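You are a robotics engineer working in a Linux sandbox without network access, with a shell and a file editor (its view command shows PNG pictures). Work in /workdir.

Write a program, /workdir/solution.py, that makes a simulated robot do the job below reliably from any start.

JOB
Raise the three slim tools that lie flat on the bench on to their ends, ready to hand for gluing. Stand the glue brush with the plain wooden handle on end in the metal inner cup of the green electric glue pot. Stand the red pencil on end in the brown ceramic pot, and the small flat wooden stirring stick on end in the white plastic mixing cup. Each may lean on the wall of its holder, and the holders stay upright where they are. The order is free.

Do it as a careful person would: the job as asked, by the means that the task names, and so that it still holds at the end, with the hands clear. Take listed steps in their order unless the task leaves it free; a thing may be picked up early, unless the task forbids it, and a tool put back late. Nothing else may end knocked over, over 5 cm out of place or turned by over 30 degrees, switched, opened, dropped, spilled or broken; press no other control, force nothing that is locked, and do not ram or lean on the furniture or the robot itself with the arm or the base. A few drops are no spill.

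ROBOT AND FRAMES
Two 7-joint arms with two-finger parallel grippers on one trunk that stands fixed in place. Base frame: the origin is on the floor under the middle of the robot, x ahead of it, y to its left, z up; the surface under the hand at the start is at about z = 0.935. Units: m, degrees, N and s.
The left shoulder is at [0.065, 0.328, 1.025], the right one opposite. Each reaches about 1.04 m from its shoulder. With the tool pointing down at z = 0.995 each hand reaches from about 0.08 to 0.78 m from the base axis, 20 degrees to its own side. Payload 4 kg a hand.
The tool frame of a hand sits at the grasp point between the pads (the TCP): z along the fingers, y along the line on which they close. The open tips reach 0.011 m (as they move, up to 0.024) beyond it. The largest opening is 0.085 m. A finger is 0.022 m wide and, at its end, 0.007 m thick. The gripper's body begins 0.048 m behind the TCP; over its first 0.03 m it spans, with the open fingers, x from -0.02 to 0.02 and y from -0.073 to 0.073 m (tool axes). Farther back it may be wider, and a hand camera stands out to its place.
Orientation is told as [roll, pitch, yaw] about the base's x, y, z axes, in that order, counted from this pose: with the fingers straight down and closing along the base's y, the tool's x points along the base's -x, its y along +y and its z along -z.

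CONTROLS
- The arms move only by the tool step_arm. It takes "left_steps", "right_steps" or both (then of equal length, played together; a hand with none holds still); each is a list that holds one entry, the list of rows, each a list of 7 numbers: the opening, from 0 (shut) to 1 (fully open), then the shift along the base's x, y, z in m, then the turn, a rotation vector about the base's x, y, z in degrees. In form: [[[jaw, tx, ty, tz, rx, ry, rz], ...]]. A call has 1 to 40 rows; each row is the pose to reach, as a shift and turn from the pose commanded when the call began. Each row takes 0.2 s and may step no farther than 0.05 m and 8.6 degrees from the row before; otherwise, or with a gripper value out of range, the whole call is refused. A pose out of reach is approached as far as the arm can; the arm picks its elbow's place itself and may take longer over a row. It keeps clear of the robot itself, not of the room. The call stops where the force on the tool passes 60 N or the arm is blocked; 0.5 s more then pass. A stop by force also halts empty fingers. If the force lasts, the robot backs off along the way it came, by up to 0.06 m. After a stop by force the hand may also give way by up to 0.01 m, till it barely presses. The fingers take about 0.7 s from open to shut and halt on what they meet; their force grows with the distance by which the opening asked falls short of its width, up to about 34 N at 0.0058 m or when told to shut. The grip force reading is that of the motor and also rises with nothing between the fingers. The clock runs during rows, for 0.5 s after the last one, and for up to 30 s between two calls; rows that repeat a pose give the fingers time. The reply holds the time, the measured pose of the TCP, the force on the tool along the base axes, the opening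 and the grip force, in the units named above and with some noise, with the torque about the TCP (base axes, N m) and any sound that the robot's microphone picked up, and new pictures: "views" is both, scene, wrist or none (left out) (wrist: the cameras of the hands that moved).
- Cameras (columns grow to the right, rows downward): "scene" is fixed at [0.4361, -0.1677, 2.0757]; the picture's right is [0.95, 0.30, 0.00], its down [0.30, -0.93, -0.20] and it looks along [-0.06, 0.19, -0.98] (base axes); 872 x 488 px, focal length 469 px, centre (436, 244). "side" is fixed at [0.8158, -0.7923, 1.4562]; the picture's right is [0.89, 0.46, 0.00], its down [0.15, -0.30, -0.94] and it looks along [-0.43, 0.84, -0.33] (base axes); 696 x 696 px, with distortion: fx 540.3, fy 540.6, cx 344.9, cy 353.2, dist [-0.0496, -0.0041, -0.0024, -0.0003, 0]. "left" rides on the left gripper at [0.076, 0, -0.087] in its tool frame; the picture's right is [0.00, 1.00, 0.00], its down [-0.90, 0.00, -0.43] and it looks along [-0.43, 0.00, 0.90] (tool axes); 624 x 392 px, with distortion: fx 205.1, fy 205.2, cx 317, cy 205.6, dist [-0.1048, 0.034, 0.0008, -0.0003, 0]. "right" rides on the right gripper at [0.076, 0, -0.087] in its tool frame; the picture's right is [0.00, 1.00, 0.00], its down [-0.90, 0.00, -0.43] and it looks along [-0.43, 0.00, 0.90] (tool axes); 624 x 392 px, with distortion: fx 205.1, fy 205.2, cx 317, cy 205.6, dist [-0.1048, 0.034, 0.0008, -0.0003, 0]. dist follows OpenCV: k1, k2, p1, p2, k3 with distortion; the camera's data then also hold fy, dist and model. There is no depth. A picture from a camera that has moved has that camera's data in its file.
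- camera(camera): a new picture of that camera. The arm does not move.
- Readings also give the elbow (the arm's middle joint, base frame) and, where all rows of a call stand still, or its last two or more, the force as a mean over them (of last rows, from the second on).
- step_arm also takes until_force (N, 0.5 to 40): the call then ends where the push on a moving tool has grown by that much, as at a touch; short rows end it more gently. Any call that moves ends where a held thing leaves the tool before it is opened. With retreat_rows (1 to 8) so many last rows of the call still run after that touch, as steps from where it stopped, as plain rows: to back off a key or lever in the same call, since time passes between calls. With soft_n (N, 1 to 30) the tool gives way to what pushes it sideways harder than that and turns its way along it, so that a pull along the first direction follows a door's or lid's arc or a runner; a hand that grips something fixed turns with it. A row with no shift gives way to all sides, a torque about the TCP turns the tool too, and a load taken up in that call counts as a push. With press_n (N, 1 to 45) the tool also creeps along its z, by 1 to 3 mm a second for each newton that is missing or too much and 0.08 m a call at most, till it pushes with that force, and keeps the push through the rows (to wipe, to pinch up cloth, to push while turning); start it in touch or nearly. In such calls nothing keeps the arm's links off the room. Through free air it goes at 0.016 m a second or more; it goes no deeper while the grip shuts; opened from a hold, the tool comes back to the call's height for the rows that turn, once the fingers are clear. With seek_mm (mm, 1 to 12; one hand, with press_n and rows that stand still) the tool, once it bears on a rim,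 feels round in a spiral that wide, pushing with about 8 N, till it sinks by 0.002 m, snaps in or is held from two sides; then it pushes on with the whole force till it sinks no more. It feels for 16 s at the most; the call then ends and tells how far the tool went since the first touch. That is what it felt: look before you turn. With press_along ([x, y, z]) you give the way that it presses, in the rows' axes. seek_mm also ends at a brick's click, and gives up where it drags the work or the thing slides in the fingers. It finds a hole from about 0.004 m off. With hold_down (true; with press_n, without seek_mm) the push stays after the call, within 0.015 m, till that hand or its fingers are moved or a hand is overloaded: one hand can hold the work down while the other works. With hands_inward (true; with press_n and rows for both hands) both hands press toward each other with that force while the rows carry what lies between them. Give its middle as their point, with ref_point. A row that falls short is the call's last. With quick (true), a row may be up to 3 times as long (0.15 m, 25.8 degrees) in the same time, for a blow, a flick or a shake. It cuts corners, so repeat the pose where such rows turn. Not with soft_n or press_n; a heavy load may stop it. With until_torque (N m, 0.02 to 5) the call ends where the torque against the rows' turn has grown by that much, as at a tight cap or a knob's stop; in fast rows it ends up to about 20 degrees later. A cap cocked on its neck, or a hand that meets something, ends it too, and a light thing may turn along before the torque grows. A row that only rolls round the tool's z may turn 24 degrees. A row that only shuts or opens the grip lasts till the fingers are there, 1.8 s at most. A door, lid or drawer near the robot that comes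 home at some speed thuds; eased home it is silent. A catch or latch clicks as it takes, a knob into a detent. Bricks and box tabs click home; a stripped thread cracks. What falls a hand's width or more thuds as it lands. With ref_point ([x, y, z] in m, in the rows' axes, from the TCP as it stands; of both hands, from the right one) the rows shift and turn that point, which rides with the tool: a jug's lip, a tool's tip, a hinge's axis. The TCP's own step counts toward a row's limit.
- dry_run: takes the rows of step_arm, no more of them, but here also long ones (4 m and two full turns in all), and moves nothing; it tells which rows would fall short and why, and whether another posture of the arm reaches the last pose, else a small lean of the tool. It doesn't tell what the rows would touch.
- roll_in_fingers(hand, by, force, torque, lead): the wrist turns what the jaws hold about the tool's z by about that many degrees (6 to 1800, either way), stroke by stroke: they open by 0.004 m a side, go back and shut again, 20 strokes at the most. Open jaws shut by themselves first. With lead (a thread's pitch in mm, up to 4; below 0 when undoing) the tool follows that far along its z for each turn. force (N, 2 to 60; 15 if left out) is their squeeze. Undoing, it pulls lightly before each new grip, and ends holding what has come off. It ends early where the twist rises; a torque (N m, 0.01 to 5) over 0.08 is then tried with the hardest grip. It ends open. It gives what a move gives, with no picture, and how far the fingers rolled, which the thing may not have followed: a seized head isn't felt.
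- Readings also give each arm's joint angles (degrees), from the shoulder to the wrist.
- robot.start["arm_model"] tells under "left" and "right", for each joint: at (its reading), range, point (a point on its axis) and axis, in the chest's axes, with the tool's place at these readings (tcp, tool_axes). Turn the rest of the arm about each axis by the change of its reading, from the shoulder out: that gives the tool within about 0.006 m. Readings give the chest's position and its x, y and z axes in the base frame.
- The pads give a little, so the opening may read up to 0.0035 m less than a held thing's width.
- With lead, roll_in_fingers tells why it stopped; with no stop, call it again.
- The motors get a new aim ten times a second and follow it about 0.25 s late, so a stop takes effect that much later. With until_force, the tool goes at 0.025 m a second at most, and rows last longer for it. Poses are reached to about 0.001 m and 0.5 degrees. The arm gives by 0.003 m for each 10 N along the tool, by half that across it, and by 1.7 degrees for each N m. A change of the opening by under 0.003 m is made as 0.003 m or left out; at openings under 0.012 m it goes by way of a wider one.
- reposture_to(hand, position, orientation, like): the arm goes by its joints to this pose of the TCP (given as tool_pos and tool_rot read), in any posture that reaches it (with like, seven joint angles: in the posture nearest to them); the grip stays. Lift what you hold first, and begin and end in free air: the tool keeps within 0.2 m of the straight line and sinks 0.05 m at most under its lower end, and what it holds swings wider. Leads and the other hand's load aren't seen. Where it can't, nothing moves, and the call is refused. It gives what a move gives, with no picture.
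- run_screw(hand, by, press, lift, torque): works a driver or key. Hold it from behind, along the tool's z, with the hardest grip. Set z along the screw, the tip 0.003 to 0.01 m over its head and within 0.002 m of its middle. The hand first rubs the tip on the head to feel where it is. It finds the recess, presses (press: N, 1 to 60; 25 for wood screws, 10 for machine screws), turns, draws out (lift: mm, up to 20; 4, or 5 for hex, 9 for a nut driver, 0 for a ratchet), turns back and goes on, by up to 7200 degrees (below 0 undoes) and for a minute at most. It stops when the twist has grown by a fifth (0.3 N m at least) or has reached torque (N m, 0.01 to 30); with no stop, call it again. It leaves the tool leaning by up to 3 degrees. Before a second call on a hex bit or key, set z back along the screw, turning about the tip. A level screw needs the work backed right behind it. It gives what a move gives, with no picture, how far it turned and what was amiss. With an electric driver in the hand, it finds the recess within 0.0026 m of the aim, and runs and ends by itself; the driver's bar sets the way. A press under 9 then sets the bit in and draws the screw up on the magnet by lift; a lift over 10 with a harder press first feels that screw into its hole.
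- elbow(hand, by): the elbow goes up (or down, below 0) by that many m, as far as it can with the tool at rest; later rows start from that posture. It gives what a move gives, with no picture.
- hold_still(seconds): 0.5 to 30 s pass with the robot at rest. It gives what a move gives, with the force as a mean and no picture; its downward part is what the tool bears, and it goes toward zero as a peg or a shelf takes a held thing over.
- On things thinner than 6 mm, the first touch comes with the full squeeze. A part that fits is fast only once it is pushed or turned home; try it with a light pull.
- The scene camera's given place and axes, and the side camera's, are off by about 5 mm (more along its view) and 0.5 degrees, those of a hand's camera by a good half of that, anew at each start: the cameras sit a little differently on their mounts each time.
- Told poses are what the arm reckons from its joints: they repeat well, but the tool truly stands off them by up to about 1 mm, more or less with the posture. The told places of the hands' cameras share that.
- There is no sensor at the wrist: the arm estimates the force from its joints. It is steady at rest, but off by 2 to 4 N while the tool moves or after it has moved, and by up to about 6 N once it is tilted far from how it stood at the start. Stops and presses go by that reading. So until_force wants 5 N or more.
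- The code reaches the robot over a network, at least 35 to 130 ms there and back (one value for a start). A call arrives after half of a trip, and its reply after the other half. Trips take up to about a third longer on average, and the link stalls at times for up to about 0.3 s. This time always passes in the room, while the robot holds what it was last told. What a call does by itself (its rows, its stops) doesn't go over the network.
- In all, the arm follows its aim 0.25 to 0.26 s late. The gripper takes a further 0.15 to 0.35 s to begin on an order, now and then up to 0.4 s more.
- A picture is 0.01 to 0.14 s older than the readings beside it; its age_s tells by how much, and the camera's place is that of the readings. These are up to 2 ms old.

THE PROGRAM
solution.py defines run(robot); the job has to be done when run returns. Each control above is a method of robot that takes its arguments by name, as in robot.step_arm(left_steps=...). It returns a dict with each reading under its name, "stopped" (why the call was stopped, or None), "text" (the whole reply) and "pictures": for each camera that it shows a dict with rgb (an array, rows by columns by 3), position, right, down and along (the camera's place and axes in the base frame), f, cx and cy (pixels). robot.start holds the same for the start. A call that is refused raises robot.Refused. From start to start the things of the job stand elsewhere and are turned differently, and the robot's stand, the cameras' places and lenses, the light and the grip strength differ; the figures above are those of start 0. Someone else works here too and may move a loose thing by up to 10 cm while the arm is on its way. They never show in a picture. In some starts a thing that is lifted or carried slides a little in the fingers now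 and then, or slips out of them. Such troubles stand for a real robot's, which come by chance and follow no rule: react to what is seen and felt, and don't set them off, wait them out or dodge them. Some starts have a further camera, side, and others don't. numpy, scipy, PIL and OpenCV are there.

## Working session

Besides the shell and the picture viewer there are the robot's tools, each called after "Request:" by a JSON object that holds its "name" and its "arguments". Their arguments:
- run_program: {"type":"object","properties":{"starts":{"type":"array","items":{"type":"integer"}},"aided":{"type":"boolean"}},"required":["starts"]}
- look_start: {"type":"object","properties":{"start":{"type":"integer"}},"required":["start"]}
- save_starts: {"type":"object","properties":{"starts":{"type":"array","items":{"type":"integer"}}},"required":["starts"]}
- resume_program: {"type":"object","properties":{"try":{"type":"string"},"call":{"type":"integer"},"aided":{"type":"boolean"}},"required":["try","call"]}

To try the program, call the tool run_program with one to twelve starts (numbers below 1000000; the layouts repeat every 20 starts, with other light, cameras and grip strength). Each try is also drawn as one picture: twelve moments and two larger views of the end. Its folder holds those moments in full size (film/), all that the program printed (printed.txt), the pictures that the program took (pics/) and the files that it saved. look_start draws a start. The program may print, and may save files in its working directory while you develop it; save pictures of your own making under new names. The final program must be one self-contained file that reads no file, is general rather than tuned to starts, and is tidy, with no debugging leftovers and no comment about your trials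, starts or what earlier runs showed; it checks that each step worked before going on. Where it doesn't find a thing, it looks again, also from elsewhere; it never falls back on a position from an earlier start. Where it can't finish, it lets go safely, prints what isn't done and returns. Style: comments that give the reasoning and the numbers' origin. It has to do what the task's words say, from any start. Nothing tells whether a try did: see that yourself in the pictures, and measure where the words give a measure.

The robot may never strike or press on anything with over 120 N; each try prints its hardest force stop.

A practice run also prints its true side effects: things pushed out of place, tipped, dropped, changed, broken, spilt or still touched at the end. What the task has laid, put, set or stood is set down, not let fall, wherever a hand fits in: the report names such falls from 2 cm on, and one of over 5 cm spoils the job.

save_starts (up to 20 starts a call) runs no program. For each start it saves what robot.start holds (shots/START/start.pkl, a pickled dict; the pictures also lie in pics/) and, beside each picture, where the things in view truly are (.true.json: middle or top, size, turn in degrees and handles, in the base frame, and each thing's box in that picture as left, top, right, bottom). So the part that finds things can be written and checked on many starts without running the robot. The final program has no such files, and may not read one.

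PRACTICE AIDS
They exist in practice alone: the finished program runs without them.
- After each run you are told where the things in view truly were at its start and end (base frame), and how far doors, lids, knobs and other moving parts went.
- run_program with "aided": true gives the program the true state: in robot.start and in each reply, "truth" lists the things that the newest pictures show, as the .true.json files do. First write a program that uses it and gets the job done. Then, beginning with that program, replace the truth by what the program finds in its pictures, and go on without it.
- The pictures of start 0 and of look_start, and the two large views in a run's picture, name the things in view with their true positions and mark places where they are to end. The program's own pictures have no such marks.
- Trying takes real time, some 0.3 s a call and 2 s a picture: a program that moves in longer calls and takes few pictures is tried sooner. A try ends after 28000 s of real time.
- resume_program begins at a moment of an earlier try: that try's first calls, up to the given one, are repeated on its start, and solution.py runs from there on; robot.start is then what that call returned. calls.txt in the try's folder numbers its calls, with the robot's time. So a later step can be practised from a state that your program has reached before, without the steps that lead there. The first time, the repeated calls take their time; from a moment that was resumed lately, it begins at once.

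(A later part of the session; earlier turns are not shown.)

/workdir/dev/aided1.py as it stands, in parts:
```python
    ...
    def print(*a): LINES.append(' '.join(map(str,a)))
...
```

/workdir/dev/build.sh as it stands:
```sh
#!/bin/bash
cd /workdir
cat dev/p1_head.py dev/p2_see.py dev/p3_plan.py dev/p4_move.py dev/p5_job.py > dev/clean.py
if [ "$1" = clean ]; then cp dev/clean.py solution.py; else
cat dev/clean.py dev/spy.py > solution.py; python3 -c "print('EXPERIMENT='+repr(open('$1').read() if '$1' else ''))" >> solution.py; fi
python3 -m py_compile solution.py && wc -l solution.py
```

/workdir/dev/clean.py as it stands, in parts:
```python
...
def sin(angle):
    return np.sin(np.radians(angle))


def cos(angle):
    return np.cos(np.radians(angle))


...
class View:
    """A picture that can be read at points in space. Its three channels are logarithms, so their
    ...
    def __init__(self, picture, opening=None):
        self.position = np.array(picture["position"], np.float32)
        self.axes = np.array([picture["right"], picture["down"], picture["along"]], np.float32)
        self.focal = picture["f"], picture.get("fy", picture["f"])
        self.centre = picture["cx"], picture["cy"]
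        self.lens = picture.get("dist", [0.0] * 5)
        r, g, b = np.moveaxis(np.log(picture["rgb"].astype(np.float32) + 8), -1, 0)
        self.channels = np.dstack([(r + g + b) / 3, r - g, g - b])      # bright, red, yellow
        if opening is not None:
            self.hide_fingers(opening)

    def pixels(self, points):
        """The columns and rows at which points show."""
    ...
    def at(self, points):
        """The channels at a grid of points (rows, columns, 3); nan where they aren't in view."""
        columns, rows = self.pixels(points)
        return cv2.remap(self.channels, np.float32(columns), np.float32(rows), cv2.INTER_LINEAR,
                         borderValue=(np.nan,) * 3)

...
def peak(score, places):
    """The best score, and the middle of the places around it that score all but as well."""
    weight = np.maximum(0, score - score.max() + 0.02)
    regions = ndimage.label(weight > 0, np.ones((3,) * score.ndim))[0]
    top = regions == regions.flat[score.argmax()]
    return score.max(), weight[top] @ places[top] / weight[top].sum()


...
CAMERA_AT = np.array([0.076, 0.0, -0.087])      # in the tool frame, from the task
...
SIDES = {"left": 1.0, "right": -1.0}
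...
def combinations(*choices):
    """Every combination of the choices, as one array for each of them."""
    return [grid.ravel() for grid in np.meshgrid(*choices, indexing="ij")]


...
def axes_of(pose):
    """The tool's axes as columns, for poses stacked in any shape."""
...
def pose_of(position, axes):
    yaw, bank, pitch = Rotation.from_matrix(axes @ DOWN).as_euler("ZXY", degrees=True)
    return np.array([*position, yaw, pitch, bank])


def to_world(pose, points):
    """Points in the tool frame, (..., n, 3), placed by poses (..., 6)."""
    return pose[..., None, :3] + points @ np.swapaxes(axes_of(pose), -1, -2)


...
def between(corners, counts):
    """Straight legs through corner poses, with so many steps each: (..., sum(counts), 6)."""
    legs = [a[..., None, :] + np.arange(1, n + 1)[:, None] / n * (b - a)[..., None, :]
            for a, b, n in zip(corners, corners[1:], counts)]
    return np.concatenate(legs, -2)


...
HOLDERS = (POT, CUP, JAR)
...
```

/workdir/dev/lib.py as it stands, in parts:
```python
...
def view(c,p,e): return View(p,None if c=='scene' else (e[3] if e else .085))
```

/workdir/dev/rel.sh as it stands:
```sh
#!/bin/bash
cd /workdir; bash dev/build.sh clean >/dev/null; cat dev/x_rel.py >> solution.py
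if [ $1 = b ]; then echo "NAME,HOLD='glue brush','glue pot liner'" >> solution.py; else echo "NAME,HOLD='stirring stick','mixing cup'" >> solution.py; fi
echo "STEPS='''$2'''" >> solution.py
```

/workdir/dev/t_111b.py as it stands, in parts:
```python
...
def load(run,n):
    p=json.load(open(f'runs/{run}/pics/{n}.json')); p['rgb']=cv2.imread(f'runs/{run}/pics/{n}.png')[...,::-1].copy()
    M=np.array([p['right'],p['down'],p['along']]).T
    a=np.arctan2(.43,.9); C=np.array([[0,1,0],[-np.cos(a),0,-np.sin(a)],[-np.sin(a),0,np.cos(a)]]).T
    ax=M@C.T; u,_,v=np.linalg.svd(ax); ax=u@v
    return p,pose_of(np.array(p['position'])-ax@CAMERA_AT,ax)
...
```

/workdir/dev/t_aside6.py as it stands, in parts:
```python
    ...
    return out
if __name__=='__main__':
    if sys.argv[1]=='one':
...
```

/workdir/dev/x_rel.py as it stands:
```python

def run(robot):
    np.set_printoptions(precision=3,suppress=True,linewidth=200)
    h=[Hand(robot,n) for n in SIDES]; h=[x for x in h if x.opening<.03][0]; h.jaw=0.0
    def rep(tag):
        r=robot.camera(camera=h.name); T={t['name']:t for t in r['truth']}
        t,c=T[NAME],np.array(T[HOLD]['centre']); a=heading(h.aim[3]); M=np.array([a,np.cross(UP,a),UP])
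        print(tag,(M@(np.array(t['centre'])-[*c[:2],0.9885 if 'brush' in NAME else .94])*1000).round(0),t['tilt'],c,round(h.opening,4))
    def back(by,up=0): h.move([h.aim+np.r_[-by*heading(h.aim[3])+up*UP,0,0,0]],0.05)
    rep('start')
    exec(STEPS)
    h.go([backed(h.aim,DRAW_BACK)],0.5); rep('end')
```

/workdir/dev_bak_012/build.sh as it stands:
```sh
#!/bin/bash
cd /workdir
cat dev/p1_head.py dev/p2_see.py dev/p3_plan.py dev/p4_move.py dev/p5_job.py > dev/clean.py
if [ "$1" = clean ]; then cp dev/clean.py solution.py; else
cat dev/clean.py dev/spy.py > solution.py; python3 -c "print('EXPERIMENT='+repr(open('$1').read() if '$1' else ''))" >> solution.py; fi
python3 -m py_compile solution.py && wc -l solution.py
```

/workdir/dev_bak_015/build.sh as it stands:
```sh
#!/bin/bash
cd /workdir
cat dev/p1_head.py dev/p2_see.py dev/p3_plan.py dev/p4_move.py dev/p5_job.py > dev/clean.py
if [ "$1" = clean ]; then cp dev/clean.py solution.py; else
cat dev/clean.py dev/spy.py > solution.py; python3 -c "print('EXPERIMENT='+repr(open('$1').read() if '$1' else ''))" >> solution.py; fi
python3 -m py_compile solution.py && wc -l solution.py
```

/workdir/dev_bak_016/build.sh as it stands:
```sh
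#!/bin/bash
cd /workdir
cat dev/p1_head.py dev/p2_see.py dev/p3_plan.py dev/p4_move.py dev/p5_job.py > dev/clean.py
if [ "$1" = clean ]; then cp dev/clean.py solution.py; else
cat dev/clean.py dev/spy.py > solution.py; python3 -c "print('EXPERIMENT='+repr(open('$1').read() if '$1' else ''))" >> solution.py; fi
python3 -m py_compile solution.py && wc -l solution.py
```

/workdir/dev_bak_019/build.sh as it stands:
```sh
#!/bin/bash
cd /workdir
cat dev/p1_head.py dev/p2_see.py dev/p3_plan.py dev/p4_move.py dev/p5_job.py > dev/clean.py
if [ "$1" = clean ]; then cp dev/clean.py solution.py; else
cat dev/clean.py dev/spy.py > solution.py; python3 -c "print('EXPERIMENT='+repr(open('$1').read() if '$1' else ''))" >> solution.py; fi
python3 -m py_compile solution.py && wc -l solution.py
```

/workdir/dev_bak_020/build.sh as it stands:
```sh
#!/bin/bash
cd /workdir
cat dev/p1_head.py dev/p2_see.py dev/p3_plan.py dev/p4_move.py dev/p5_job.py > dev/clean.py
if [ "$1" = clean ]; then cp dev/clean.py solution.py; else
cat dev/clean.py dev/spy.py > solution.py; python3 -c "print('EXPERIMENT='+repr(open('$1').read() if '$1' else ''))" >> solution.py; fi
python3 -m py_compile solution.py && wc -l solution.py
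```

```bash
cd /workdir && bash dev/rel.sh s "w=h.opening
for o in (w-.002,w,w+.003,.04): h.grip(o); rep(o)"
```

```text
(no output)
```

Request:
{"name": "resume_program", "arguments": {"try": "032_start121", "call": 93, "aided": true}}

```text
start 121: the program ran to its end; ended at 193 s after 11 calls; force stops 0; side effects: none; picture: runs/035_start121/film.png
truly, at the start (base frame, m): glue brush middle [0.3, 0.233, 0.943], turned -90.0 degrees; glue pot liner middle [0.725, 0.15, 1.056], turned -90.0 degrees; stirring stick middle [0.339, -0.058, 0.938], turned -154.0 degrees; mixing cup middle [0.266, 0.103, 0.978], turned 83.0 degrees; pencil middle [0.262, -0.362, 0.939], turned 68.0 degrees; brush jar middle [0.28, -0.206, 0.977], turned -3.0 degrees; kitchen scale tare button middle [0.534, 0.425, 0.954], slid to -0.0 (shut 0.0, open 0.002); white keytop middle [0.6, -0.335, 0.956], turned -90.0 degrees; white keytop middle [0.6, -0.37, 0.956], turned -90.0 degrees; white keytop middle [0.6, -0.3, 0.956], turned -90.0 degrees; white keytop middle [0.6, -0.405, 0.956], turned -90.0 degrees; white keytop middle [0.6, -0.44, 0.956], turned -90.0 degrees; white keytop middle [0.6, -0.475, 0.956], turned -90.0 degrees; keytop rack middle [0.597, -0.44, 0.95], turned -90.0 degrees; white keytop middle [0.6, -0.51, 0.956], turned -90.0 degrees; white keytop middle [0.6, -0.545, 0.956], turned -90.0 degrees
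truly, at the end (base frame, m): glue brush middle [0.685, 0.137, 1.087], turned 103.0 degrees; glue pot liner middle [0.725, 0.15, 1.056], turned -90.0 degrees; stirring stick middle [0.278, 0.085, 1.006], turned -56.0 degrees; mixing cup middle [0.266, 0.103, 0.978], turned 84.0 degrees; pencil middle [0.262, -0.362, 0.939], turned 68.0 degrees; brush jar middle [0.28, -0.206, 0.977], turned -3.0 degrees; loose bare key middle [0.505, 0.027, 0.973], turned -90.0 degrees; loose bare key middle [0.538, 0.027, 0.973], turned -90.0 degrees; key cradle middle [0.538, 0.015, 0.951], turned -90.0 degrees; loose bare key middle [0.571, 0.027, 0.973], turned -90.0 degrees; glue pot switch middle [0.614, 0.133, 0.982], turned to -14.0 degrees (shut -14.0, open 14.0); kitchen scale tare button middle [0.534, 0.425, 0.954], slid to -0.0 (shut 0.0, open 0.002); spare capstan middle [0.643, -0.095, 0.944], turned 94.0 degrees; green tin middle [0.65, -0.09, 0.945], turned -90.0 degrees; spare capstan middle [0.659, -0.088, 0.944], turned -82.0 degrees; key lead middle [0.627, -0.187, 0.944], turned -90.0 degrees
truly, parts that move: kitchen scale tare button slides from 0 (shut) to 2 (open) mm: -0 at the start, -0 to -0 on the way, -0 at the end; glue pot switch turns from -14 (shut) to 14 (open) degrees: -14 at the start, -14 to -14 on the way, -14 at the end; dial turns from 0 (shut) to 355 (open) degrees: 0 at the start, 0 to 0 on the way, 0 at the end; ink pad lid turns from 0 (shut) to 165 (open) degrees: -0 at the start, -0 to -0 on the way, -0 at the end
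start [-30.   2.  78.] 99 [0.266 0.103 0.978] 0.012
0.01 [-29.   1.  78.] 99 [0.266 0.103 0.978] 0.012
0.012 [-22.   1.  66.] 125 [0.266 0.103 0.978] 0.012
0.015 [-22.   1.  66.] 125 [0.266 0.103 0.978] 0.0151
0.04 [-22.   1.  66.] 125 [0.266 0.103 0.978] 0.0401
end [-22.   1.  66.] 125 [0.266 0.103 0.978] 0.0401
```

```bash
cd /workdir && cat > dev/relcalls.py <<'E'
import sys
for r in sys.argv[1:]:
    L=[l.split() for l in open(f'runs/{r}/calls.txt') if l[0].isdigit()]
    t=[float(l[1]) for l in L]; k=[l[3] for l in L]; out=[]
    for i in range(2,len(L)-4):
        if k[i-1]=='step_arm' and 5<t[i-1]-t[i-2]<7 and k[i-2]=='camera' and k[i:i+4]==['step_arm','camera','step_arm','step_arm']: out.append((L[i][0],t[i]))
    print(r,out)
E
python dev/relcalls.py 030_start120 030_start121 030_start122 030_start125 030_start127 027_start115 027_start117
sed -i "s/^if \[ \$1 = b \].*/case \$1 in b) echo \"NAME,HOLD='glue brush','glue pot liner'\";; s) echo \"NAME,HOLD='stirring stick','mixing cup'\";; p) echo \"NAME,HOLD='pencil','brush jar'\";; esac >> solution.py/" dev/rel.sh
bash dev/rel.sh b "for o in (h.opening,.04): h.grip(o); rep(o)"; tail -3 solution.py
```

```text
030_start120 [('38', 78.3), ('64', 123.9), ('90', 167.6)]
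030_start121 [('59', 133.1), ('85', 178.4), ('112', 225.6)]
030_start122 [('30', 65.7), ('57', 120.2), ('86', 178.3)]
030_start125 [('37', 79.9), ('64', 132.5), ('93', 197.5)]
030_start127 [('34', 69.4), ('71', 136.9), ('98', 186.0)]
027_start115 [('48', 105.2), ('59', 128.4), ('76', 156.3), ('106', 213.6)]
027_start117 [('28', 68.5), ('55', 119.6), ('100', 207.2)]
    h.go([backed(h.aim,DRAW_BACK)],0.5); rep('end')
NAME,HOLD='glue brush','glue pot liner'
STEPS='''for o in (h.opening,.04): h.grip(o); rep(o)'''
```

Request:
{"name": "resume_program", "arguments": {"try": "032_start125", "call": 29, "aided": true}}

```text
start 125: the program ran to its end; ended at 71 s after 7 calls; force stops 0; side effects: none; picture: runs/036_start125/film.png
truly, at the start (base frame, m): glue brush middle [0.35, 0.233, 0.943], turned -90.0 degrees; glue pot liner middle [0.775, 0.15, 1.056], turned -90.0 degrees; stirring stick middle [0.344, -0.119, 0.938], turned 90.0 degrees; mixing cup middle [0.438, 0.138, 0.978], turned -134.0 degrees; pencil middle [0.413, -0.12, 0.939], turned -105.0 degrees; brush jar middle [0.442, -0.259, 0.977], turned -148.0 degrees; kitchen scale tare button middle [0.584, 0.425, 0.954], slid to -0.0 (shut 0.0, open 0.002); white keytop middle [0.65, -0.335, 0.956], turned -90.0 degrees; white keytop middle [0.65, -0.37, 0.956], turned -90.0 degrees; white keytop middle [0.65, -0.3, 0.956], turned -90.0 degrees; white keytop middle [0.65, -0.405, 0.956], turned -90.0 degrees; white keytop middle [0.65, -0.44, 0.956], turned -90.0 degrees; white keytop middle [0.65, -0.475, 0.956], turned -90.0 degrees; keytop rack middle [0.647, -0.44, 0.95], turned -90.0 degrees; white keytop middle [0.65, -0.51, 0.956], turned -90.0 degrees; white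 keytop middle [0.65, -0.545, 0.956], turned -90.0 degrees
truly, at the end (base frame, m): glue brush middle [0.736, 0.137, 1.087], turned 115.0 degrees; glue pot liner middle [0.775, 0.15, 1.056], turned -90.0 degrees; stirring stick middle [0.344, -0.119, 0.938], turned 90.0 degrees; mixing cup middle [0.438, 0.138, 0.978], turned -134.0 degrees; pencil middle [0.413, -0.12, 0.939], turned -105.0 degrees; brush jar middle [0.442, -0.259, 0.977], turned -148.0 degrees; glue pot switch middle [0.664, 0.133, 0.982], turned to -14.0 degrees (shut -14.0, open 14.0); jacket thermometer needle middle [0.663, 0.18, 0.983], turned to 0.0 degrees (shut 0.0, open 270.0); electric glue pot middle [0.757, 0.15, 0.997], turned -90.0 degrees; loose bare key middle [0.621, 0.027, 0.973], turned -90.0 degrees; loose bare key middle [0.588, 0.027, 0.973], turned -90.0 degrees; loose bare key middle [0.555, 0.027, 0.973], turned -90.0 degrees; key cradle middle [0.588, 0.015, 0.951], turned -90.0 degrees; lid middle [0.77, 0.34, 1.039], turned -90.0 degrees; spare capstan middle [0.693, -0.095, 0.944], turned 94.0 degrees; spare capstan middle [0.677, -0.089, 0.944], turned -90.0 degrees
truly, parts that move: kitchen scale tare button slides from 0 (shut) to 2 (open) mm: -0 at the start, -0 to -0 on the way, -0 at the end; glue pot switch turns from -14 (shut) to 14 (open) degrees: -14 at the start, -14 to -14 on the way, -14 at the end; jacket thermometer needle turns from 0 (shut) to 270 (open) degrees: 0 at the start, 0 to 0 on the way, 0 at the end
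start [-36.  -0. 100.] 8 [0.775 0.15  1.056] 0.0131
0.0131 [-41.   0.  98.] 13 [0.775 0.15  1.056] 0.0129
0.04 [-41.   0.  98.] 13 [0.775 0.15  1.056] 0.0396
end [-41.   0.  98.] 13 [0.775 0.15  1.056] 0.0396
```

Request:
{"name": "resume_program", "arguments": {"try": "032_start127", "call": 32, "aided": true}}

```text
start 127: the program ran to its end; ended at 73 s after 7 calls; force stops 0; side effects: none; picture: runs/037_start127/film.png
truly, at the start (base frame, m): glue brush middle [0.3, 0.183, 0.943], turned -90.0 degrees; glue pot liner middle [0.725, 0.1, 1.056], turned -90.0 degrees; stirring stick middle [0.346, -0.022, 0.938], turned -10.0 degrees; mixing cup middle [0.374, 0.088, 0.978], turned -9.0 degrees; pencil middle [0.365, -0.295, 0.939], turned -76.0 degrees; brush jar middle [0.406, -0.157, 0.977], turned 89.0 degrees; kitchen scale tare button middle [0.534, 0.375, 0.954], slid to -0.0 (shut 0.0, open 0.002); white keytop middle [0.6, -0.35, 0.956], turned -90.0 degrees; white keytop middle [0.6, -0.385, 0.956], turned -90.0 degrees; white keytop middle [0.6, -0.42, 0.956], turned -90.0 degrees; white keytop middle [0.6, -0.455, 0.956], turned -90.0 degrees; white keytop middle [0.6, -0.49, 0.956], turned -90.0 degrees; kitchen scale middle [0.62, 0.43, 0.944], turned -90.0 degrees; key lead middle [0.632, -0.262, 0.944], turned -90.0 degrees; white keytop middle [0.6, -0.525, 0.956], turned -90.0 degrees; keytop rack middle [0.597, -0.49, 0.95], turned -90.0 degrees
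truly, at the end (base frame, m): glue brush middle [0.686, 0.115, 1.087], turned 73.0 degrees; glue pot liner middle [0.725, 0.1, 1.056], turned -90.0 degrees; stirring stick middle [0.346, -0.022, 0.938], turned -10.0 degrees; mixing cup middle [0.374, 0.088, 0.978], turned -9.0 degrees; pencil middle [0.365, -0.295, 0.939], turned -76.0 degrees; brush jar middle [0.406, -0.157, 0.977], turned 89.0 degrees; jacket thermometer needle middle [0.613, 0.13, 0.983], turned to 0.0 degrees (shut 0.0, open 270.0); glue pot switch middle [0.614, 0.083, 0.982], turned to -14.0 degrees (shut -14.0, open 14.0); electric glue pot middle [0.707, 0.1, 0.997], turned -90.0 degrees; lid middle [0.72, 0.29, 1.039], turned -90.0 degrees; jar of glue pearls middle [0.72, 0.29, 0.989], turned -90.0 degrees; loose bare key middle [0.571, -0.023, 0.973], turned -90.0 degrees; loose bare key middle [0.538, -0.023, 0.973], turned -90.0 degrees; loose bare key middle [0.505, -0.023, 0.973], turned -90.0 degrees; key cradle middle [0.538, -0.035, 0.951], turned -90.0 degrees; glue pot cord middle [0.872, 0.177, 0.986]
truly, parts that move: kitchen scale tare button slides from 0 (shut) to 2 (open) mm: -0 at the start, -0 to -0 on the way, -0 at the end; glue pot switch turns from -14 (shut) to 14 (open) degrees: -14 at the start, -14 to -14 on the way, -14 at the end; jacket thermometer needle turns from 0 (shut) to 270 (open) degrees: 0 at the start, 0 to 0 on the way, 0 at the end
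start [-32.   0. 100.] 7 [0.725 0.1   1.056] 0.0119
0.0119 [-42.  -0.  98.] 15 [0.725 0.1   1.056] 0.0124
0.04 [-42.  -0.  98.] 15 [0.725 0.1   1.056] 0.04
end [-42.  -0.  98.] 15 [0.725 0.1   1.056] 0.04
```

Request:
{"name": "resume_program", "arguments": {"try": "030_start120", "call": 38, "aided": true}}

```text
start 120: the program ran to its end; ended at 84 s after 7 calls; force stops 0; side effects: none; picture: runs/038_start120/film.png
truly, at the start (base frame, m): glue brush middle [0.35, 0.233, 0.943], turned -90.0 degrees; glue pot liner middle [0.775, 0.15, 1.056], turned -90.0 degrees; stirring stick middle [0.369, 0.15, 0.938], turned -177.0 degrees; mixing cup middle [0.439, 0.02, 0.978], turned -39.0 degrees; pencil middle [0.393, -0.207, 0.939], turned 33.0 degrees; brush jar middle [0.423, -0.325, 0.977], turned 175.0 degrees; kitchen scale tare button middle [0.584, 0.425, 0.954], slid to -0.0 (shut 0.0, open 0.002); white keytop middle [0.65, -0.335, 0.956], turned -90.0 degrees; white keytop middle [0.65, -0.37, 0.956], turned -90.0 degrees; white keytop middle [0.65, -0.3, 0.956], turned -90.0 degrees; white keytop middle [0.65, -0.405, 0.956], turned -90.0 degrees; white keytop middle [0.65, -0.44, 0.956], turned -90.0 degrees; white keytop middle [0.65, -0.475, 0.956], turned -90.0 degrees; keytop rack middle [0.647, -0.44, 0.95], turned -90.0 degrees; white keytop middle [0.65, -0.51, 0.956], turned -90.0 degrees; white keytop middle [0.65, -0.545, 0.956], turned -90.0 degrees
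truly, at the end (base frame, m): glue brush middle [0.756, 0.164, 1.065], turned -40.0 degrees; glue pot liner middle [0.775, 0.15, 1.056], turned -90.0 degrees; stirring stick middle [0.369, 0.15, 0.938], turned -177.0 degrees; mixing cup middle [0.439, 0.02, 0.978], turned -39.0 degrees; pencil middle [0.393, -0.207, 0.939], turned 33.0 degrees; brush jar middle [0.423, -0.325, 0.977], turned 175.0 degrees; lid middle [0.77, 0.34, 1.039], turned -90.0 degrees; glue pot switch middle [0.664, 0.133, 0.982], turned to -14.0 degrees (shut -14.0, open 14.0); electric glue pot middle [0.757, 0.15, 0.997], turned -90.0 degrees; jar of glue pearls middle [0.77, 0.34, 0.989], turned -90.0 degrees; loose bare key middle [0.621, 0.027, 0.973], turned -90.0 degrees; loose bare key middle [0.588, 0.027, 0.973], turned -90.0 degrees; glue pot plug middle [0.963, 0.27, 1.105], turned -90.0 degrees; glue pot cord middle [0.922, 0.227, 0.986]; loose bare key middle [0.555, 0.027, 0.973], turned -90.0 degrees; lid middle [0.92, 0.43, 1.145], turned -70.0 degrees
truly, parts that move: kitchen scale tare button slides from 0 (shut) to 2 (open) mm: -0 at the start, -0 to -0 on the way, -0 at the end; dial turns from 0 (shut) to 355 (open) degrees: 0 at the start, 0 to 0 on the way, 0 at the end; glue pot switch turns from -14 (shut) to 14 (open) degrees: -14 at the start, -14 to -14 on the way, -14 at the end
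start [-37.  -0. 100.] 9 [0.775 0.15  1.056] 0.012
0.012 [-24.  -1.  76.] 43 [0.775 0.15  1.056] 0.012
0.04 [-24.  -1.  76.] 43 [0.775 0.15  1.056] 0.0399
end [-24.  -1.  76.] 43 [0.775 0.15  1.056] 0.0399
```

Request:
{"name": "resume_program", "arguments": {"try": "030_start121", "call": 59, "aided": true}}

```text
start 121: the program ran to its end; ended at 139 s after 7 calls; force stops 0; side effects: none; picture: runs/039_start121/film.png
truly, at the start (base frame, m): glue brush middle [0.3, 0.233, 0.943], turned -90.0 degrees; glue pot liner middle [0.725, 0.15, 1.056], turned -90.0 degrees; stirring stick middle [0.339, -0.058, 0.938], turned -154.0 degrees; mixing cup middle [0.266, 0.103, 0.978], turned 83.0 degrees; pencil middle [0.262, -0.362, 0.939], turned 68.0 degrees; brush jar middle [0.28, -0.206, 0.977], turned -3.0 degrees; kitchen scale tare button middle [0.534, 0.425, 0.954], slid to -0.0 (shut 0.0, open 0.002); white keytop middle [0.6, -0.335, 0.956], turned -90.0 degrees; white keytop middle [0.6, -0.37, 0.956], turned -90.0 degrees; white keytop middle [0.6, -0.3, 0.956], turned -90.0 degrees; white keytop middle [0.6, -0.405, 0.956], turned -90.0 degrees; white keytop middle [0.6, -0.44, 0.956], turned -90.0 degrees; white keytop middle [0.6, -0.475, 0.956], turned -90.0 degrees; keytop rack middle [0.597, -0.44, 0.95], turned -90.0 degrees; white keytop middle [0.6, -0.51, 0.956], turned -90.0 degrees; white keytop middle [0.6, -0.545, 0.956], turned -90.0 degrees
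truly, at the end (base frame, m): glue brush middle [0.703, 0.142, 1.065], turned -46.0 degrees; glue pot liner middle [0.725, 0.15, 1.056], turned -90.0 degrees; stirring stick middle [0.339, -0.058, 0.938], turned -154.0 degrees; mixing cup middle [0.266, 0.103, 0.978], turned 83.0 degrees; pencil middle [0.262, -0.362, 0.939], turned 68.0 degrees; brush jar middle [0.28, -0.206, 0.977], turned -3.0 degrees; glue pot switch middle [0.614, 0.133, 0.982], turned to -14.0 degrees (shut -14.0, open 14.0); jacket thermometer needle middle [0.613, 0.18, 0.983], turned to 0.0 degrees (shut 0.0, open 270.0); electric glue pot middle [0.707, 0.15, 0.997], turned -90.0 degrees; loose bare key middle [0.571, 0.027, 0.973], turned -90.0 degrees; loose bare key middle [0.538, 0.027, 0.973], turned -90.0 degrees; loose bare key middle [0.505, 0.027, 0.973], turned -90.0 degrees; key cradle middle [0.538, 0.015, 0.951], turned -90.0 degrees; lid middle [0.72, 0.34, 1.039], turned -90.0 degrees; green tin middle [0.65, -0.09, 0.945], turned -90.0 degrees; jar of glue pearls middle [0.72, 0.34, 0.989], turned -90.0 degrees
truly, parts that move: kitchen scale tare button slides from 0 (shut) to 2 (open) mm: -0 at the start, -0 to -0 on the way, -0 at the end; glue pot switch turns from -14 (shut) to 14 (open) degrees: -14 at the start, -14 to -14 on the way, -14 at the end; dial turns from 0 (shut) to 355 (open) degrees: 0 at the start, 0 to 0 on the way, 0 at the end; ink pad lid turns from 0 (shut) to 165 (open) degrees: -0 at the start, -0 to -0 on the way, -0 at the end; jacket thermometer needle turns from 0 (shut) to 270 (open) degrees: 0 at the start, 0 to 0 on the way, 0 at the end
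start [-33.  -2. 100.] 8 [0.725 0.15  1.056] 0.0127
0.0127 [-23.  -0.  76.] 43 [0.725 0.15  1.056] 0.0127
0.04 [-23.  -0.  76.] 43 [0.725 0.15  1.056] 0.0396
end [-23.  -0.  76.] 43 [0.725 0.15  1.056] 0.0396
```

```bash
cd /workdir && bash dev/rel.sh p "for o in (h.opening,.04): h.grip(o); rep(o)"
```

```text
(no output)
```

Request:
{"name": "resume_program", "arguments": {"try": "030_start122", "call": 86, "aided": true}}

```text
start 122: the program ran to its end; ended at 184 s after 7 calls; force stops 0; side effects: none; picture: runs/040_start122/film.png
truly, at the start (base frame, m): glue brush middle [0.25, 0.283, 0.943], turned -90.0 degrees; glue pot liner middle [0.675, 0.2, 1.056], turned -90.0 degrees; stirring stick middle [0.224, 0.119, 0.938], turned 107.0 degrees; mixing cup middle [0.353, 0.192, 0.978], turned 165.0 degrees; pencil middle [0.278, -0.037, 0.939], turned -1.0 degrees; brush jar middle [0.353, 0.04, 0.977], turned -96.0 degrees; white keytop middle [0.55, -0.355, 0.956], turned -90.0 degrees; white keytop middle [0.55, -0.32, 0.956], turned -90.0 degrees; white keytop middle [0.55, -0.285, 0.956], turned -90.0 degrees; white keytop middle [0.55, -0.39, 0.956], turned -90.0 degrees; white keytop middle [0.55, -0.25, 0.956], turned -90.0 degrees; white keytop middle [0.55, -0.425, 0.956], turned -90.0 degrees; kitchen scale tare button middle [0.484, 0.475, 0.954], slid to -0.0 (shut 0.0, open 0.002); keytop rack middle [0.547, -0.39, 0.95], turned -90.0 degrees; jacket thermometer needle middle [0.563, 0.23, 0.983], turned to 0.0 degrees (shut 0.0, open 270.0); white keytop middle [0.55, -0.46, 0.956], turned -90.0 degrees
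truly, at the end (base frame, m): glue brush middle [0.643, 0.177, 1.089], turned 135.0 degrees; glue pot liner middle [0.675, 0.199, 1.056], turned -91.0 degrees; stirring stick middle [0.356, 0.223, 1.018], turned -94.0 degrees; mixing cup middle [0.353, 0.192, 0.978], turned 165.0 degrees; pencil middle [0.357, 0.022, 1.015], turned 98.0 degrees; brush jar middle [0.353, 0.04, 0.977], turned -96.0 degrees; loose bare key middle [0.455, 0.077, 0.973], turned -90.0 degrees; loose bare key middle [0.488, 0.077, 0.973], turned -90.0 degrees; key cradle middle [0.488, 0.065, 0.951], turned -90.0 degrees; loose bare key middle [0.521, 0.077, 0.973], turned -90.0 degrees; spare capstan middle [0.577, -0.039, 0.944], turned -90.0 degrees; key lead middle [0.577, -0.137, 0.944], turned -90.0 degrees; spare capstan middle [0.593, -0.045, 0.944], turned 94.0 degrees; white keytop middle [0.55, -0.25, 0.956], turned -90.0 degrees; key lead middle [0.595, -0.121, 0.944], turned -90.0 degrees; key lead middle [0.582, -0.162, 0.944], turned -90.0 degrees
truly, parts that move: kitchen scale tare button slides from 0 (shut) to 2 (open) mm: -0 at the start, -0 to -0 on the way, -0 at the end; jacket thermometer needle turns from 0 (shut) to 270 (open) degrees: 0 at the start, 0 to 0 on the way, 0 at the end; liner thermometer needle turns from 0 (shut) to 270 (open) degrees: 0 at the start, 0 to 0 on the way, 0 at the end; glue pot switch turns from -14 (shut) to 14 (open) degrees: -14 at the start, -14 to -14 on the way, -14 at the end; dial turns from 0 (shut) to 355 (open) degrees: 0 at the start, 0 to 0 on the way, 0 at the end; ink pad lid turns from 0 (shut) to 165 (open) degrees: -0 at the start, -0 to -0 on the way, -0 at the end
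start [-16.  -1.  85.] 95 [0.353 0.04  0.977] 0.0069
0.0069 [-18.  -1.  75.] 117 [0.353 0.04  0.977] 0.0071
0.04 [-18.  -1.  75.] 117 [0.353 0.04  0.977] 0.0396
end [-18.  -1.  75.] 117 [0.353 0.04  0.977] 0.0396
```

```bash
cd /workdir && bash dev/build.sh clean
```

```text
1318 solution.py
```

```bash
cd /workdir && python - <<'E'
import cv2,numpy as np,json
ims=[]
for r in ['030_start120','030_start121','030_start124','030_start125','030_start127','030_start128']:
    row=[]
    for h in ('left','right'):
        im=cv2.imread(f'runs/{r}/pics/000_{h}.png'); j=json.load(open(f'runs/{r}/pics/000_{h}.json')); print(r,h,j['f'],j['fy'],j['cx'],j['cy'],j['dist'][:2],im.shape)
        row.append(cv2.resize(im[190:392,150:480],None,fx=2,fy=2,interpolation=cv2.INTER_CUBIC))
    ims.append(np.hstack(row))
cv2.imwrite('pics/a.png',np.vstack(ims[:4]))
E
```

```text
030_start120 left 205.1 205.2 317.0 205.6 [-0.1048, 0.034] (392, 624, 3)
030_start120 right 205.1 205.2 317.0 205.6 [-0.1048, 0.034] (392, 624, 3)
030_start121 left 205.1 205.2 317.0 205.6 [-0.1048, 0.034] (392, 624, 3)
030_start121 right 205.1 205.2 317.0 205.6 [-0.1048, 0.034] (392, 624, 3)
030_start124 left 205.1 205.2 317.0 205.6 [-0.1048, 0.034] (392, 624, 3)
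030_start124 right 205.1 205.2 317.0 205.6 [-0.1048, 0.034] (392, 624, 3)
030_start125 left 205.1 205.2 317.0 205.6 [-0.1048, 0.034] (392, 624, 3)
030_start125 right 205.1 205.2 317.0 205.6 [-0.1048, 0.034] (392, 624, 3)
030_start127 left 205.1 205.2 317.0 205.6 [-0.1048, 0.034] (392, 624, 3)
030_start127 right 205.1 205.2 317.0 205.6 [-0.1048, 0.034] (392, 624, 3)
030_start128 left 205.1 205.2 317.0 205.6 [-0.1048, 0.034] (392, 624, 3)
030_start128 right 205.1 205.2 317.0 205.6 [-0.1048, 0.034] (392, 624, 3)
```

View /workdir/pics/a.png

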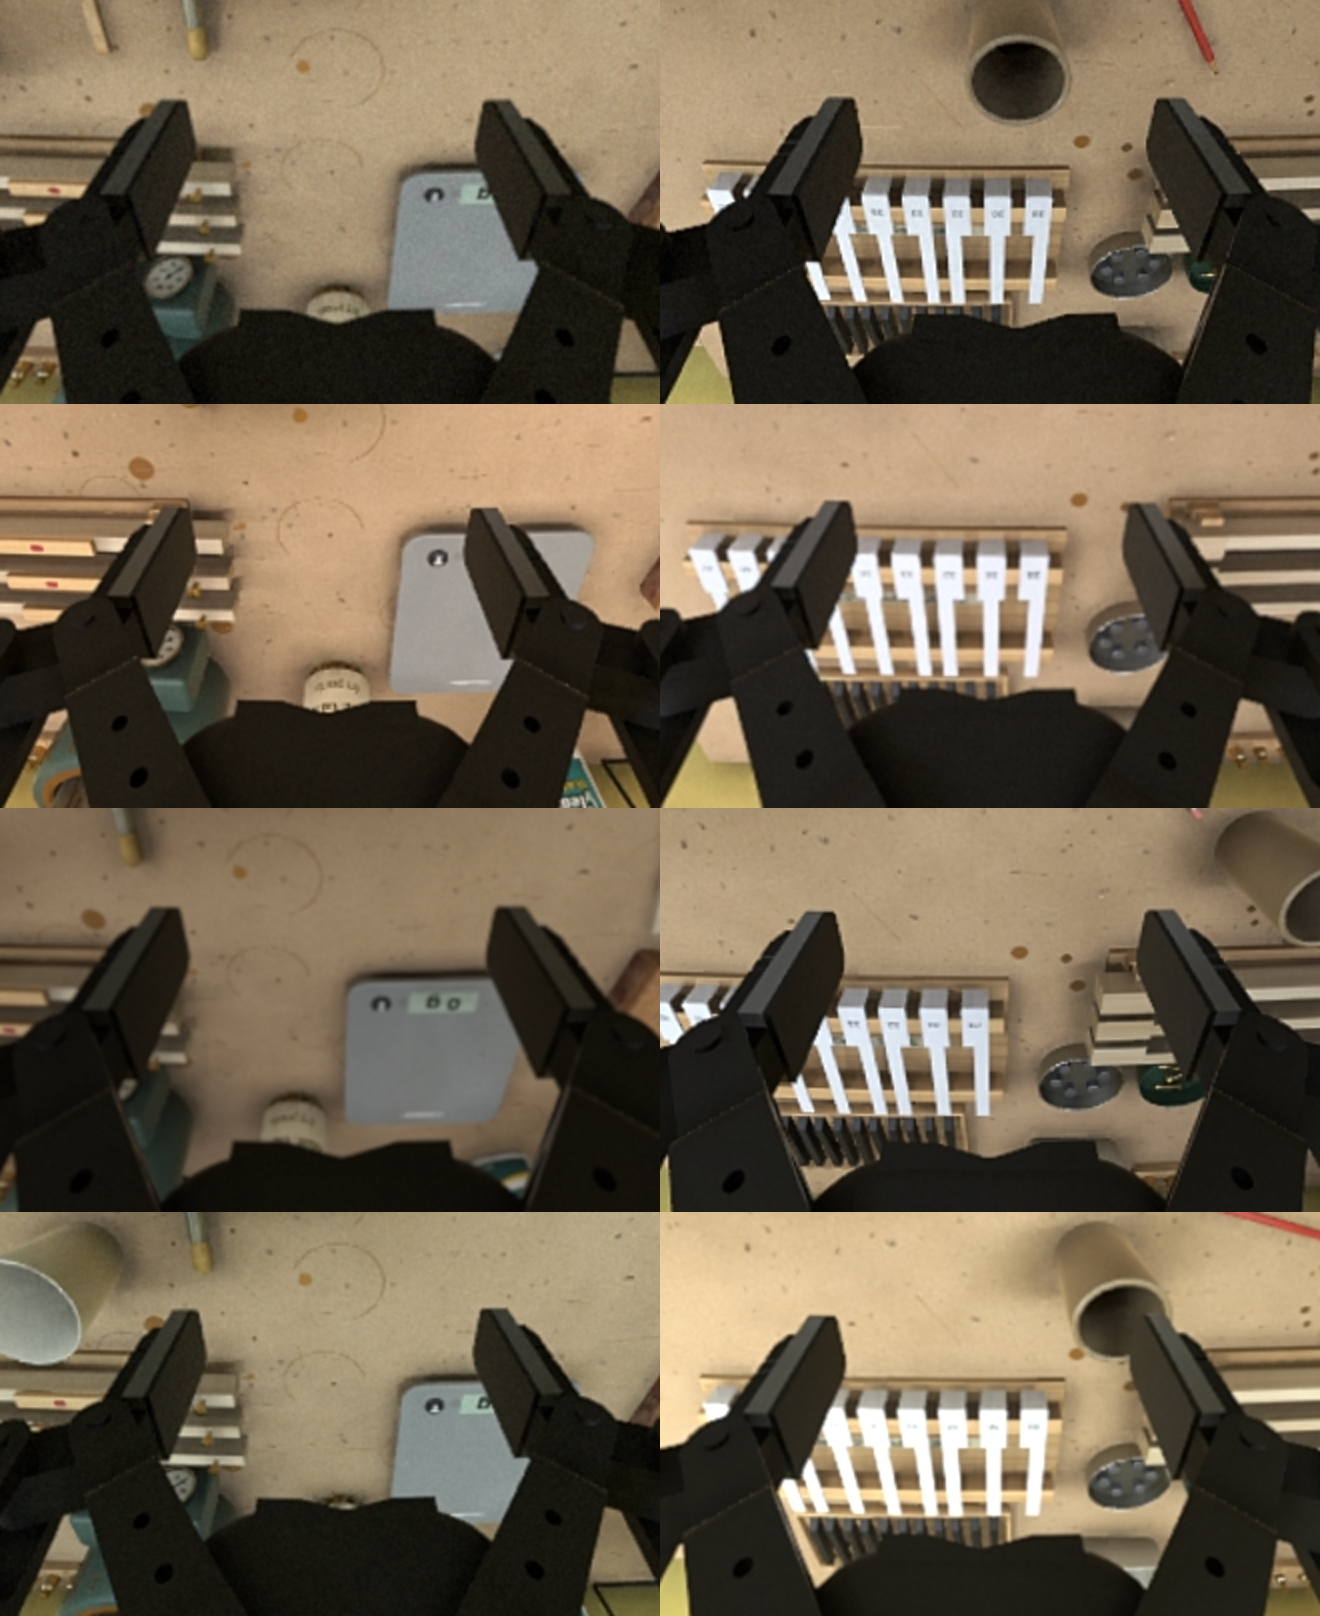

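```bash
cd /workdir && cat > dev/t_mount.py <<'E'
import sys,glob,pickle,json,os,cv2,time,numpy as np
sys.path.insert(0,'dev')
from clean import *
np.set_printoptions(precision=1,suppress=True,linewidth=200)
def load(f):
    p=json.load(open(f+'.json')); p['rgb']=cv2.imread(f+'.png')[...,::-1].copy()
    M=np.array([p['right'],p['down'],p['along']]).T
    a=np.arctan2(.43,.9); C=np.array([[0,1,0],[-np.cos(a),0,-np.sin(a)],[-np.sin(a),0,np.cos(a)]]).T
    ax=M@C.T; u,_,v=np.linalg.svd(ax); ax=u@v
    return p,pose_of(np.array(p['position'])-ax@CAMERA_AT,ax)
def outline(opening):
    half=opening/2
    corners=np.array([[.011,half+.006,.011],[.011,half,.011],[-.011,half,.011],[-.011,half,-.015]])
    pts=between([c for c in corners],[5,5,5])
    out=np.repeat([[.7,0,.7],[0,-1,0],[0,-1,0]],5,0)*.001
    return np.vstack([pts,pts*[1,-1,1]]),np.vstack([out,out*[1,-1,1]])
def mount(view,pose,opening):
    pts,out=outline(opening)
    span=np.arange(-.014,.0141,.001)
    shifts=np.column_stack(combinations(span,span,span))
    a,b=(view.at(to_world(pose,pts+k*out)-(shifts@axes_of(pose).T)[:,None])[...,0] for k in(1,-1))
    score=np.tanh(a-b).mean(1)
    return peak(score.reshape(3*[len(span)]),shifts.reshape(3*[len(span)]+[3]))
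if __name__=='__main__':
    ims=[];R=[]
    for d in sorted(glob.glob('runs/0[23][07]_start1*')):
        if d[5:8] not in('020','027','030'): continue
        for h in SIDES:
            p,pose=load(f'{d}/pics/000_{h}'); v=View(p); t=time.time(); s,m=mount(v,pose,.0853); R.append([s*100,*m*1000])
            v.position=v.position+axes_of(pose)@m; u,w=v.pixels(to_world(pose,outline(.0853)[0]))
            im=cv2.resize(p['rgb'][225:325,205:425,::-1],None,fx=2,fy=2,interpolation=cv2.INTER_CUBIC)
            for x,y in zip(u,w): cv2.circle(im,(int((x-205+.5)*2),int((y-225+.5)*2)),1,(0,0,255),-1)
            cv2.putText(im,f'{s:.2f} {m*1000}',(90,14),0,.45,(0,255,255),1); ims.append(im)
    R=np.array(R); print(time.time()-t,R.mean(0),R.std(0),R.min(0),R.max(0))
    o=np.argsort(R[:,0]); ims=[ims[i] for i in list(o[:12])+list(o[-4:])]
    cv2.imwrite('pics/a.png',np.vstack([np.hstack(ims[i:i+4]) for i in range(0,16,4)]))
E
python dev/t_mount.py
```

```text
0.13105201721191406 [63.1  1.3  0.4  2.1] [6.  2.1 1.9 4.1] [ 50.1  -3.6  -6.  -12. ] [76.8  7.   4.  10. ]
```

View /workdir/pics/a.png

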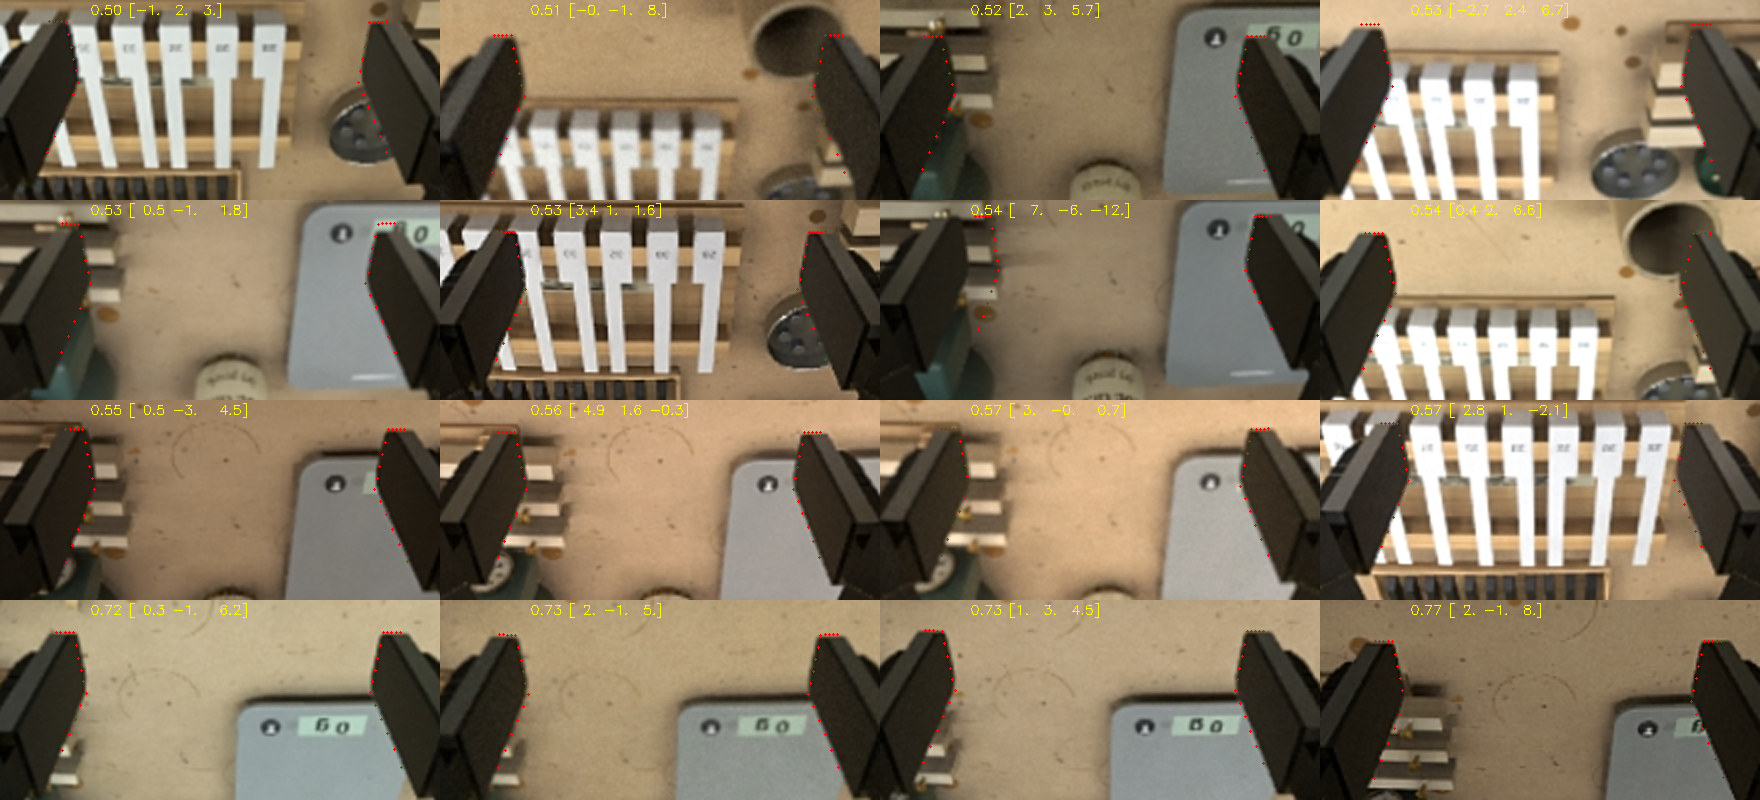

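```bash
cd /workdir && cat > dev/t_mount2.py <<'E'
import sys,glob,pickle,json,os,cv2,time,numpy as np
sys.path.insert(0,'dev')
from clean import *
from t_mount import load,outline
from multiprocessing import Pool
np.set_printoptions(precision=1,suppress=True,linewidth=200)
TN={'glue pot':'glue pot liner','brown pot':'brush jar','mixing cup':'mixing cup'}
span=np.arange(-.015,.0151,.001); SH=np.column_stack(combinations(span,span,span))
def fit(view,pose,opening,mode):
    pts,out=outline(opening)
    a,b=(view.at(to_world(pose,pts+k*out)-(SH@axes_of(pose).T)[:,None])[...,0] for k in(1,-1))
    if mode==0: return np.tanh(a-b).mean(1)
    if mode==1: return np.clip(a-b,-.5,.5).mean(1)*2
    if mode==2:
        m=np.exp(np.median(view.channels[...,0])); return np.tanh(3*(np.minimum(np.exp(a),m)-np.exp(b))/m).mean(1)
def one(d):
    cv2.setNumThreads(1); out=[]
    try: M=pickle.load(open(d+'/matches.pkl','rb')); L=pickle.load(open(d+'/log.pkl','rb'))
    except Exception: return out
    if not open(d+'/lines.txt').read().startswith('   0.0'): return out
    S={};hist={}
    for h in SIDES:
        p,pose=load(f'{d}/pics/000_{h}'); S[h]=[fit(View(p),pose,.0853,m) for m in range(3)]; hist[h]=[]
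    for n,(ch,tool,hand,pose,op,pic,T) in enumerate(L):
        if hand is None: continue
        if op>.08 and len(hist[hand])<4:
            v=View(pic); S[hand]=[s+fit(v,pose,op,m) for m,s in enumerate(S[hand])]
            hist[hand].append([peak(s.reshape(3*[len(span)]),SH.reshape(3*[len(span)]+[3]))[1] for s in S[hand]])
        for k,name,near,reach,s,p in M:
            if k!=n or name not in TN or TN[name] not in T or s<.45 or not hist[hand]: continue
            t=np.array(T[TN[name]]['centre'][:2]); e=p[:2]-t
            if norm(e)>.02: continue
            H=[h for h in HOLDERS if h.name==name][0]
            out.append((d,hand,name,'bring' in ch,np.array(pic['position']),axes_of(pose),np.r_[p[:2],H.rim],t,np.array(hist[hand][-1]),np.array(hist[hand][0])))
    return out
if __name__=='__main__':
    ds=[d for d in sorted(glob.glob('runs/0*_start*')) if int(d[5:8])>=14]
    with Pool(os.cpu_count()) as P: R=sum(P.map(one,ds),[])
    pickle.dump(R,open('dev/mount.pkl','wb')); print(len(R))
E
nproc; time python dev/t_mount2.py
cat > dev/t_mount3.py <<'E'
import pickle,numpy as np
np.set_printoptions(precision=1,suppress=True,linewidth=200)
R=pickle.load(open('dev/mount.pkl','rb'))
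for mode in (None,0,1,2):
    if mode is not None:
        m=np.array(list({(r[0],r[1]):r[8][mode] for r in R}.values()))*1000; d=np.array([r[8][mode]-r[9][mode] for r in R])*1000
        print('mode',mode,'mount mean',m.mean(0),'sd',m.std(0),'first vs last max',np.abs(d).max(0))
    for name in('glue pot','mixing cup','brown pot'):
      row=[]
      for br in (True,False):
        E=[]
        for d,h,n,b,c,ax,p,t,ms,_ in R:
            if n!=name or b!=br: continue
            c2=c+(ax@ms[mode] if mode is not None else 0); ray=p-c; q=c2+ray*(p[2]-c2[2])/ray[2]; e=q[:2]-t; a=ray[:2]/np.linalg.norm(ray[:2])
            E.append([e@a,a[0]*e[1]-a[1]*e[0]])
        E=np.array(E)*1000; row.append(f'{"bring" if br else "other"} n={len(E)} mean {E.mean(0)} sd {E.std(0)}')
      print('  ',name,*row)
E
python dev/t_mount3.py
```

```text
2
1020
   glue pot bring n=110 mean [-2.3 -0.7] sd [3.6 1.7] other n=125 mean [-2.8 -1.1] sd [3.9 2.3]
   mixing cup bring n=83 mean [-1.2 -0.1] sd [3.6 2.4] other n=340 mean [-0.6  0.4] sd [3.7 2.4]
   brown pot bring n=76 mean [-1.4 -0.7] sd [3.4 2.5] other n=286 mean [ 0.1 -0.3] sd [3.2 2.4]
mode 0 mount mean [0.3 0.3 2. ] sd [2.5 1.9 2.8] first vs last max [6.6 4.  9.6]
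   glue pot bring n=110 mean [-1.9 -0.8] sd [1.6 1.4] other n=125 mean [-2.9 -0.7] sd [2.1 1.2]
   mixing cup bring n=83 mean [-2.1  0.1] sd [1.7 1.4] other n=340 mean [-1.6  0.3] sd [2.2 1.4]
   brown pot bring n=76 mean [-1.9 -0.2] sd [1.7 1.2] other n=286 mean [-1.8 -0.1] sd [1.9 1.4]
mode 1 mount mean [0.3 0.3 1.9] sd [2.5 1.9 2.9] first vs last max [11.   6.  13.4]
   glue pot bring n=110 mean [-1.9 -0.8] sd [1.6 1.4] other n=125 mean [-2.8 -0.7] sd [2.1 1.2]
   mixing cup bring n=83 mean [-2.1  0.1] sd [1.8 1.4] other n=340 mean [-1.6  0.3] sd [2.2 1.4]
   brown pot bring n=76 mean [-1.9 -0.2] sd [1.8 1.2] other n=286 mean [-1.7 -0. ] sd [1.9 1.6]
mode 2 mount mean [0.2 0.3 2.2] sd [2.5 1.9 2.8] first vs last max [ 7.2  4.  10. ]
   glue pot bring n=110 mean [-1.9 -0.8] sd [1.6 1.4] other n=125 mean [-2.8 -0.7] sd [2.2 1.2]
   mixing cup bring n=83 mean [-1.9  0. ] sd [1.7 1.4] other n=340 mean [-1.7  0.3] sd [2.1 1.4]
   brown pot bring n=76 mean [-1.9 -0.3] sd [1.7 1.2] other n=286 mean [-1.8 -0.1] sd [1.9 1.3]
real	3m22.638s
user	5m31.386s
sys	0m42.266s
```

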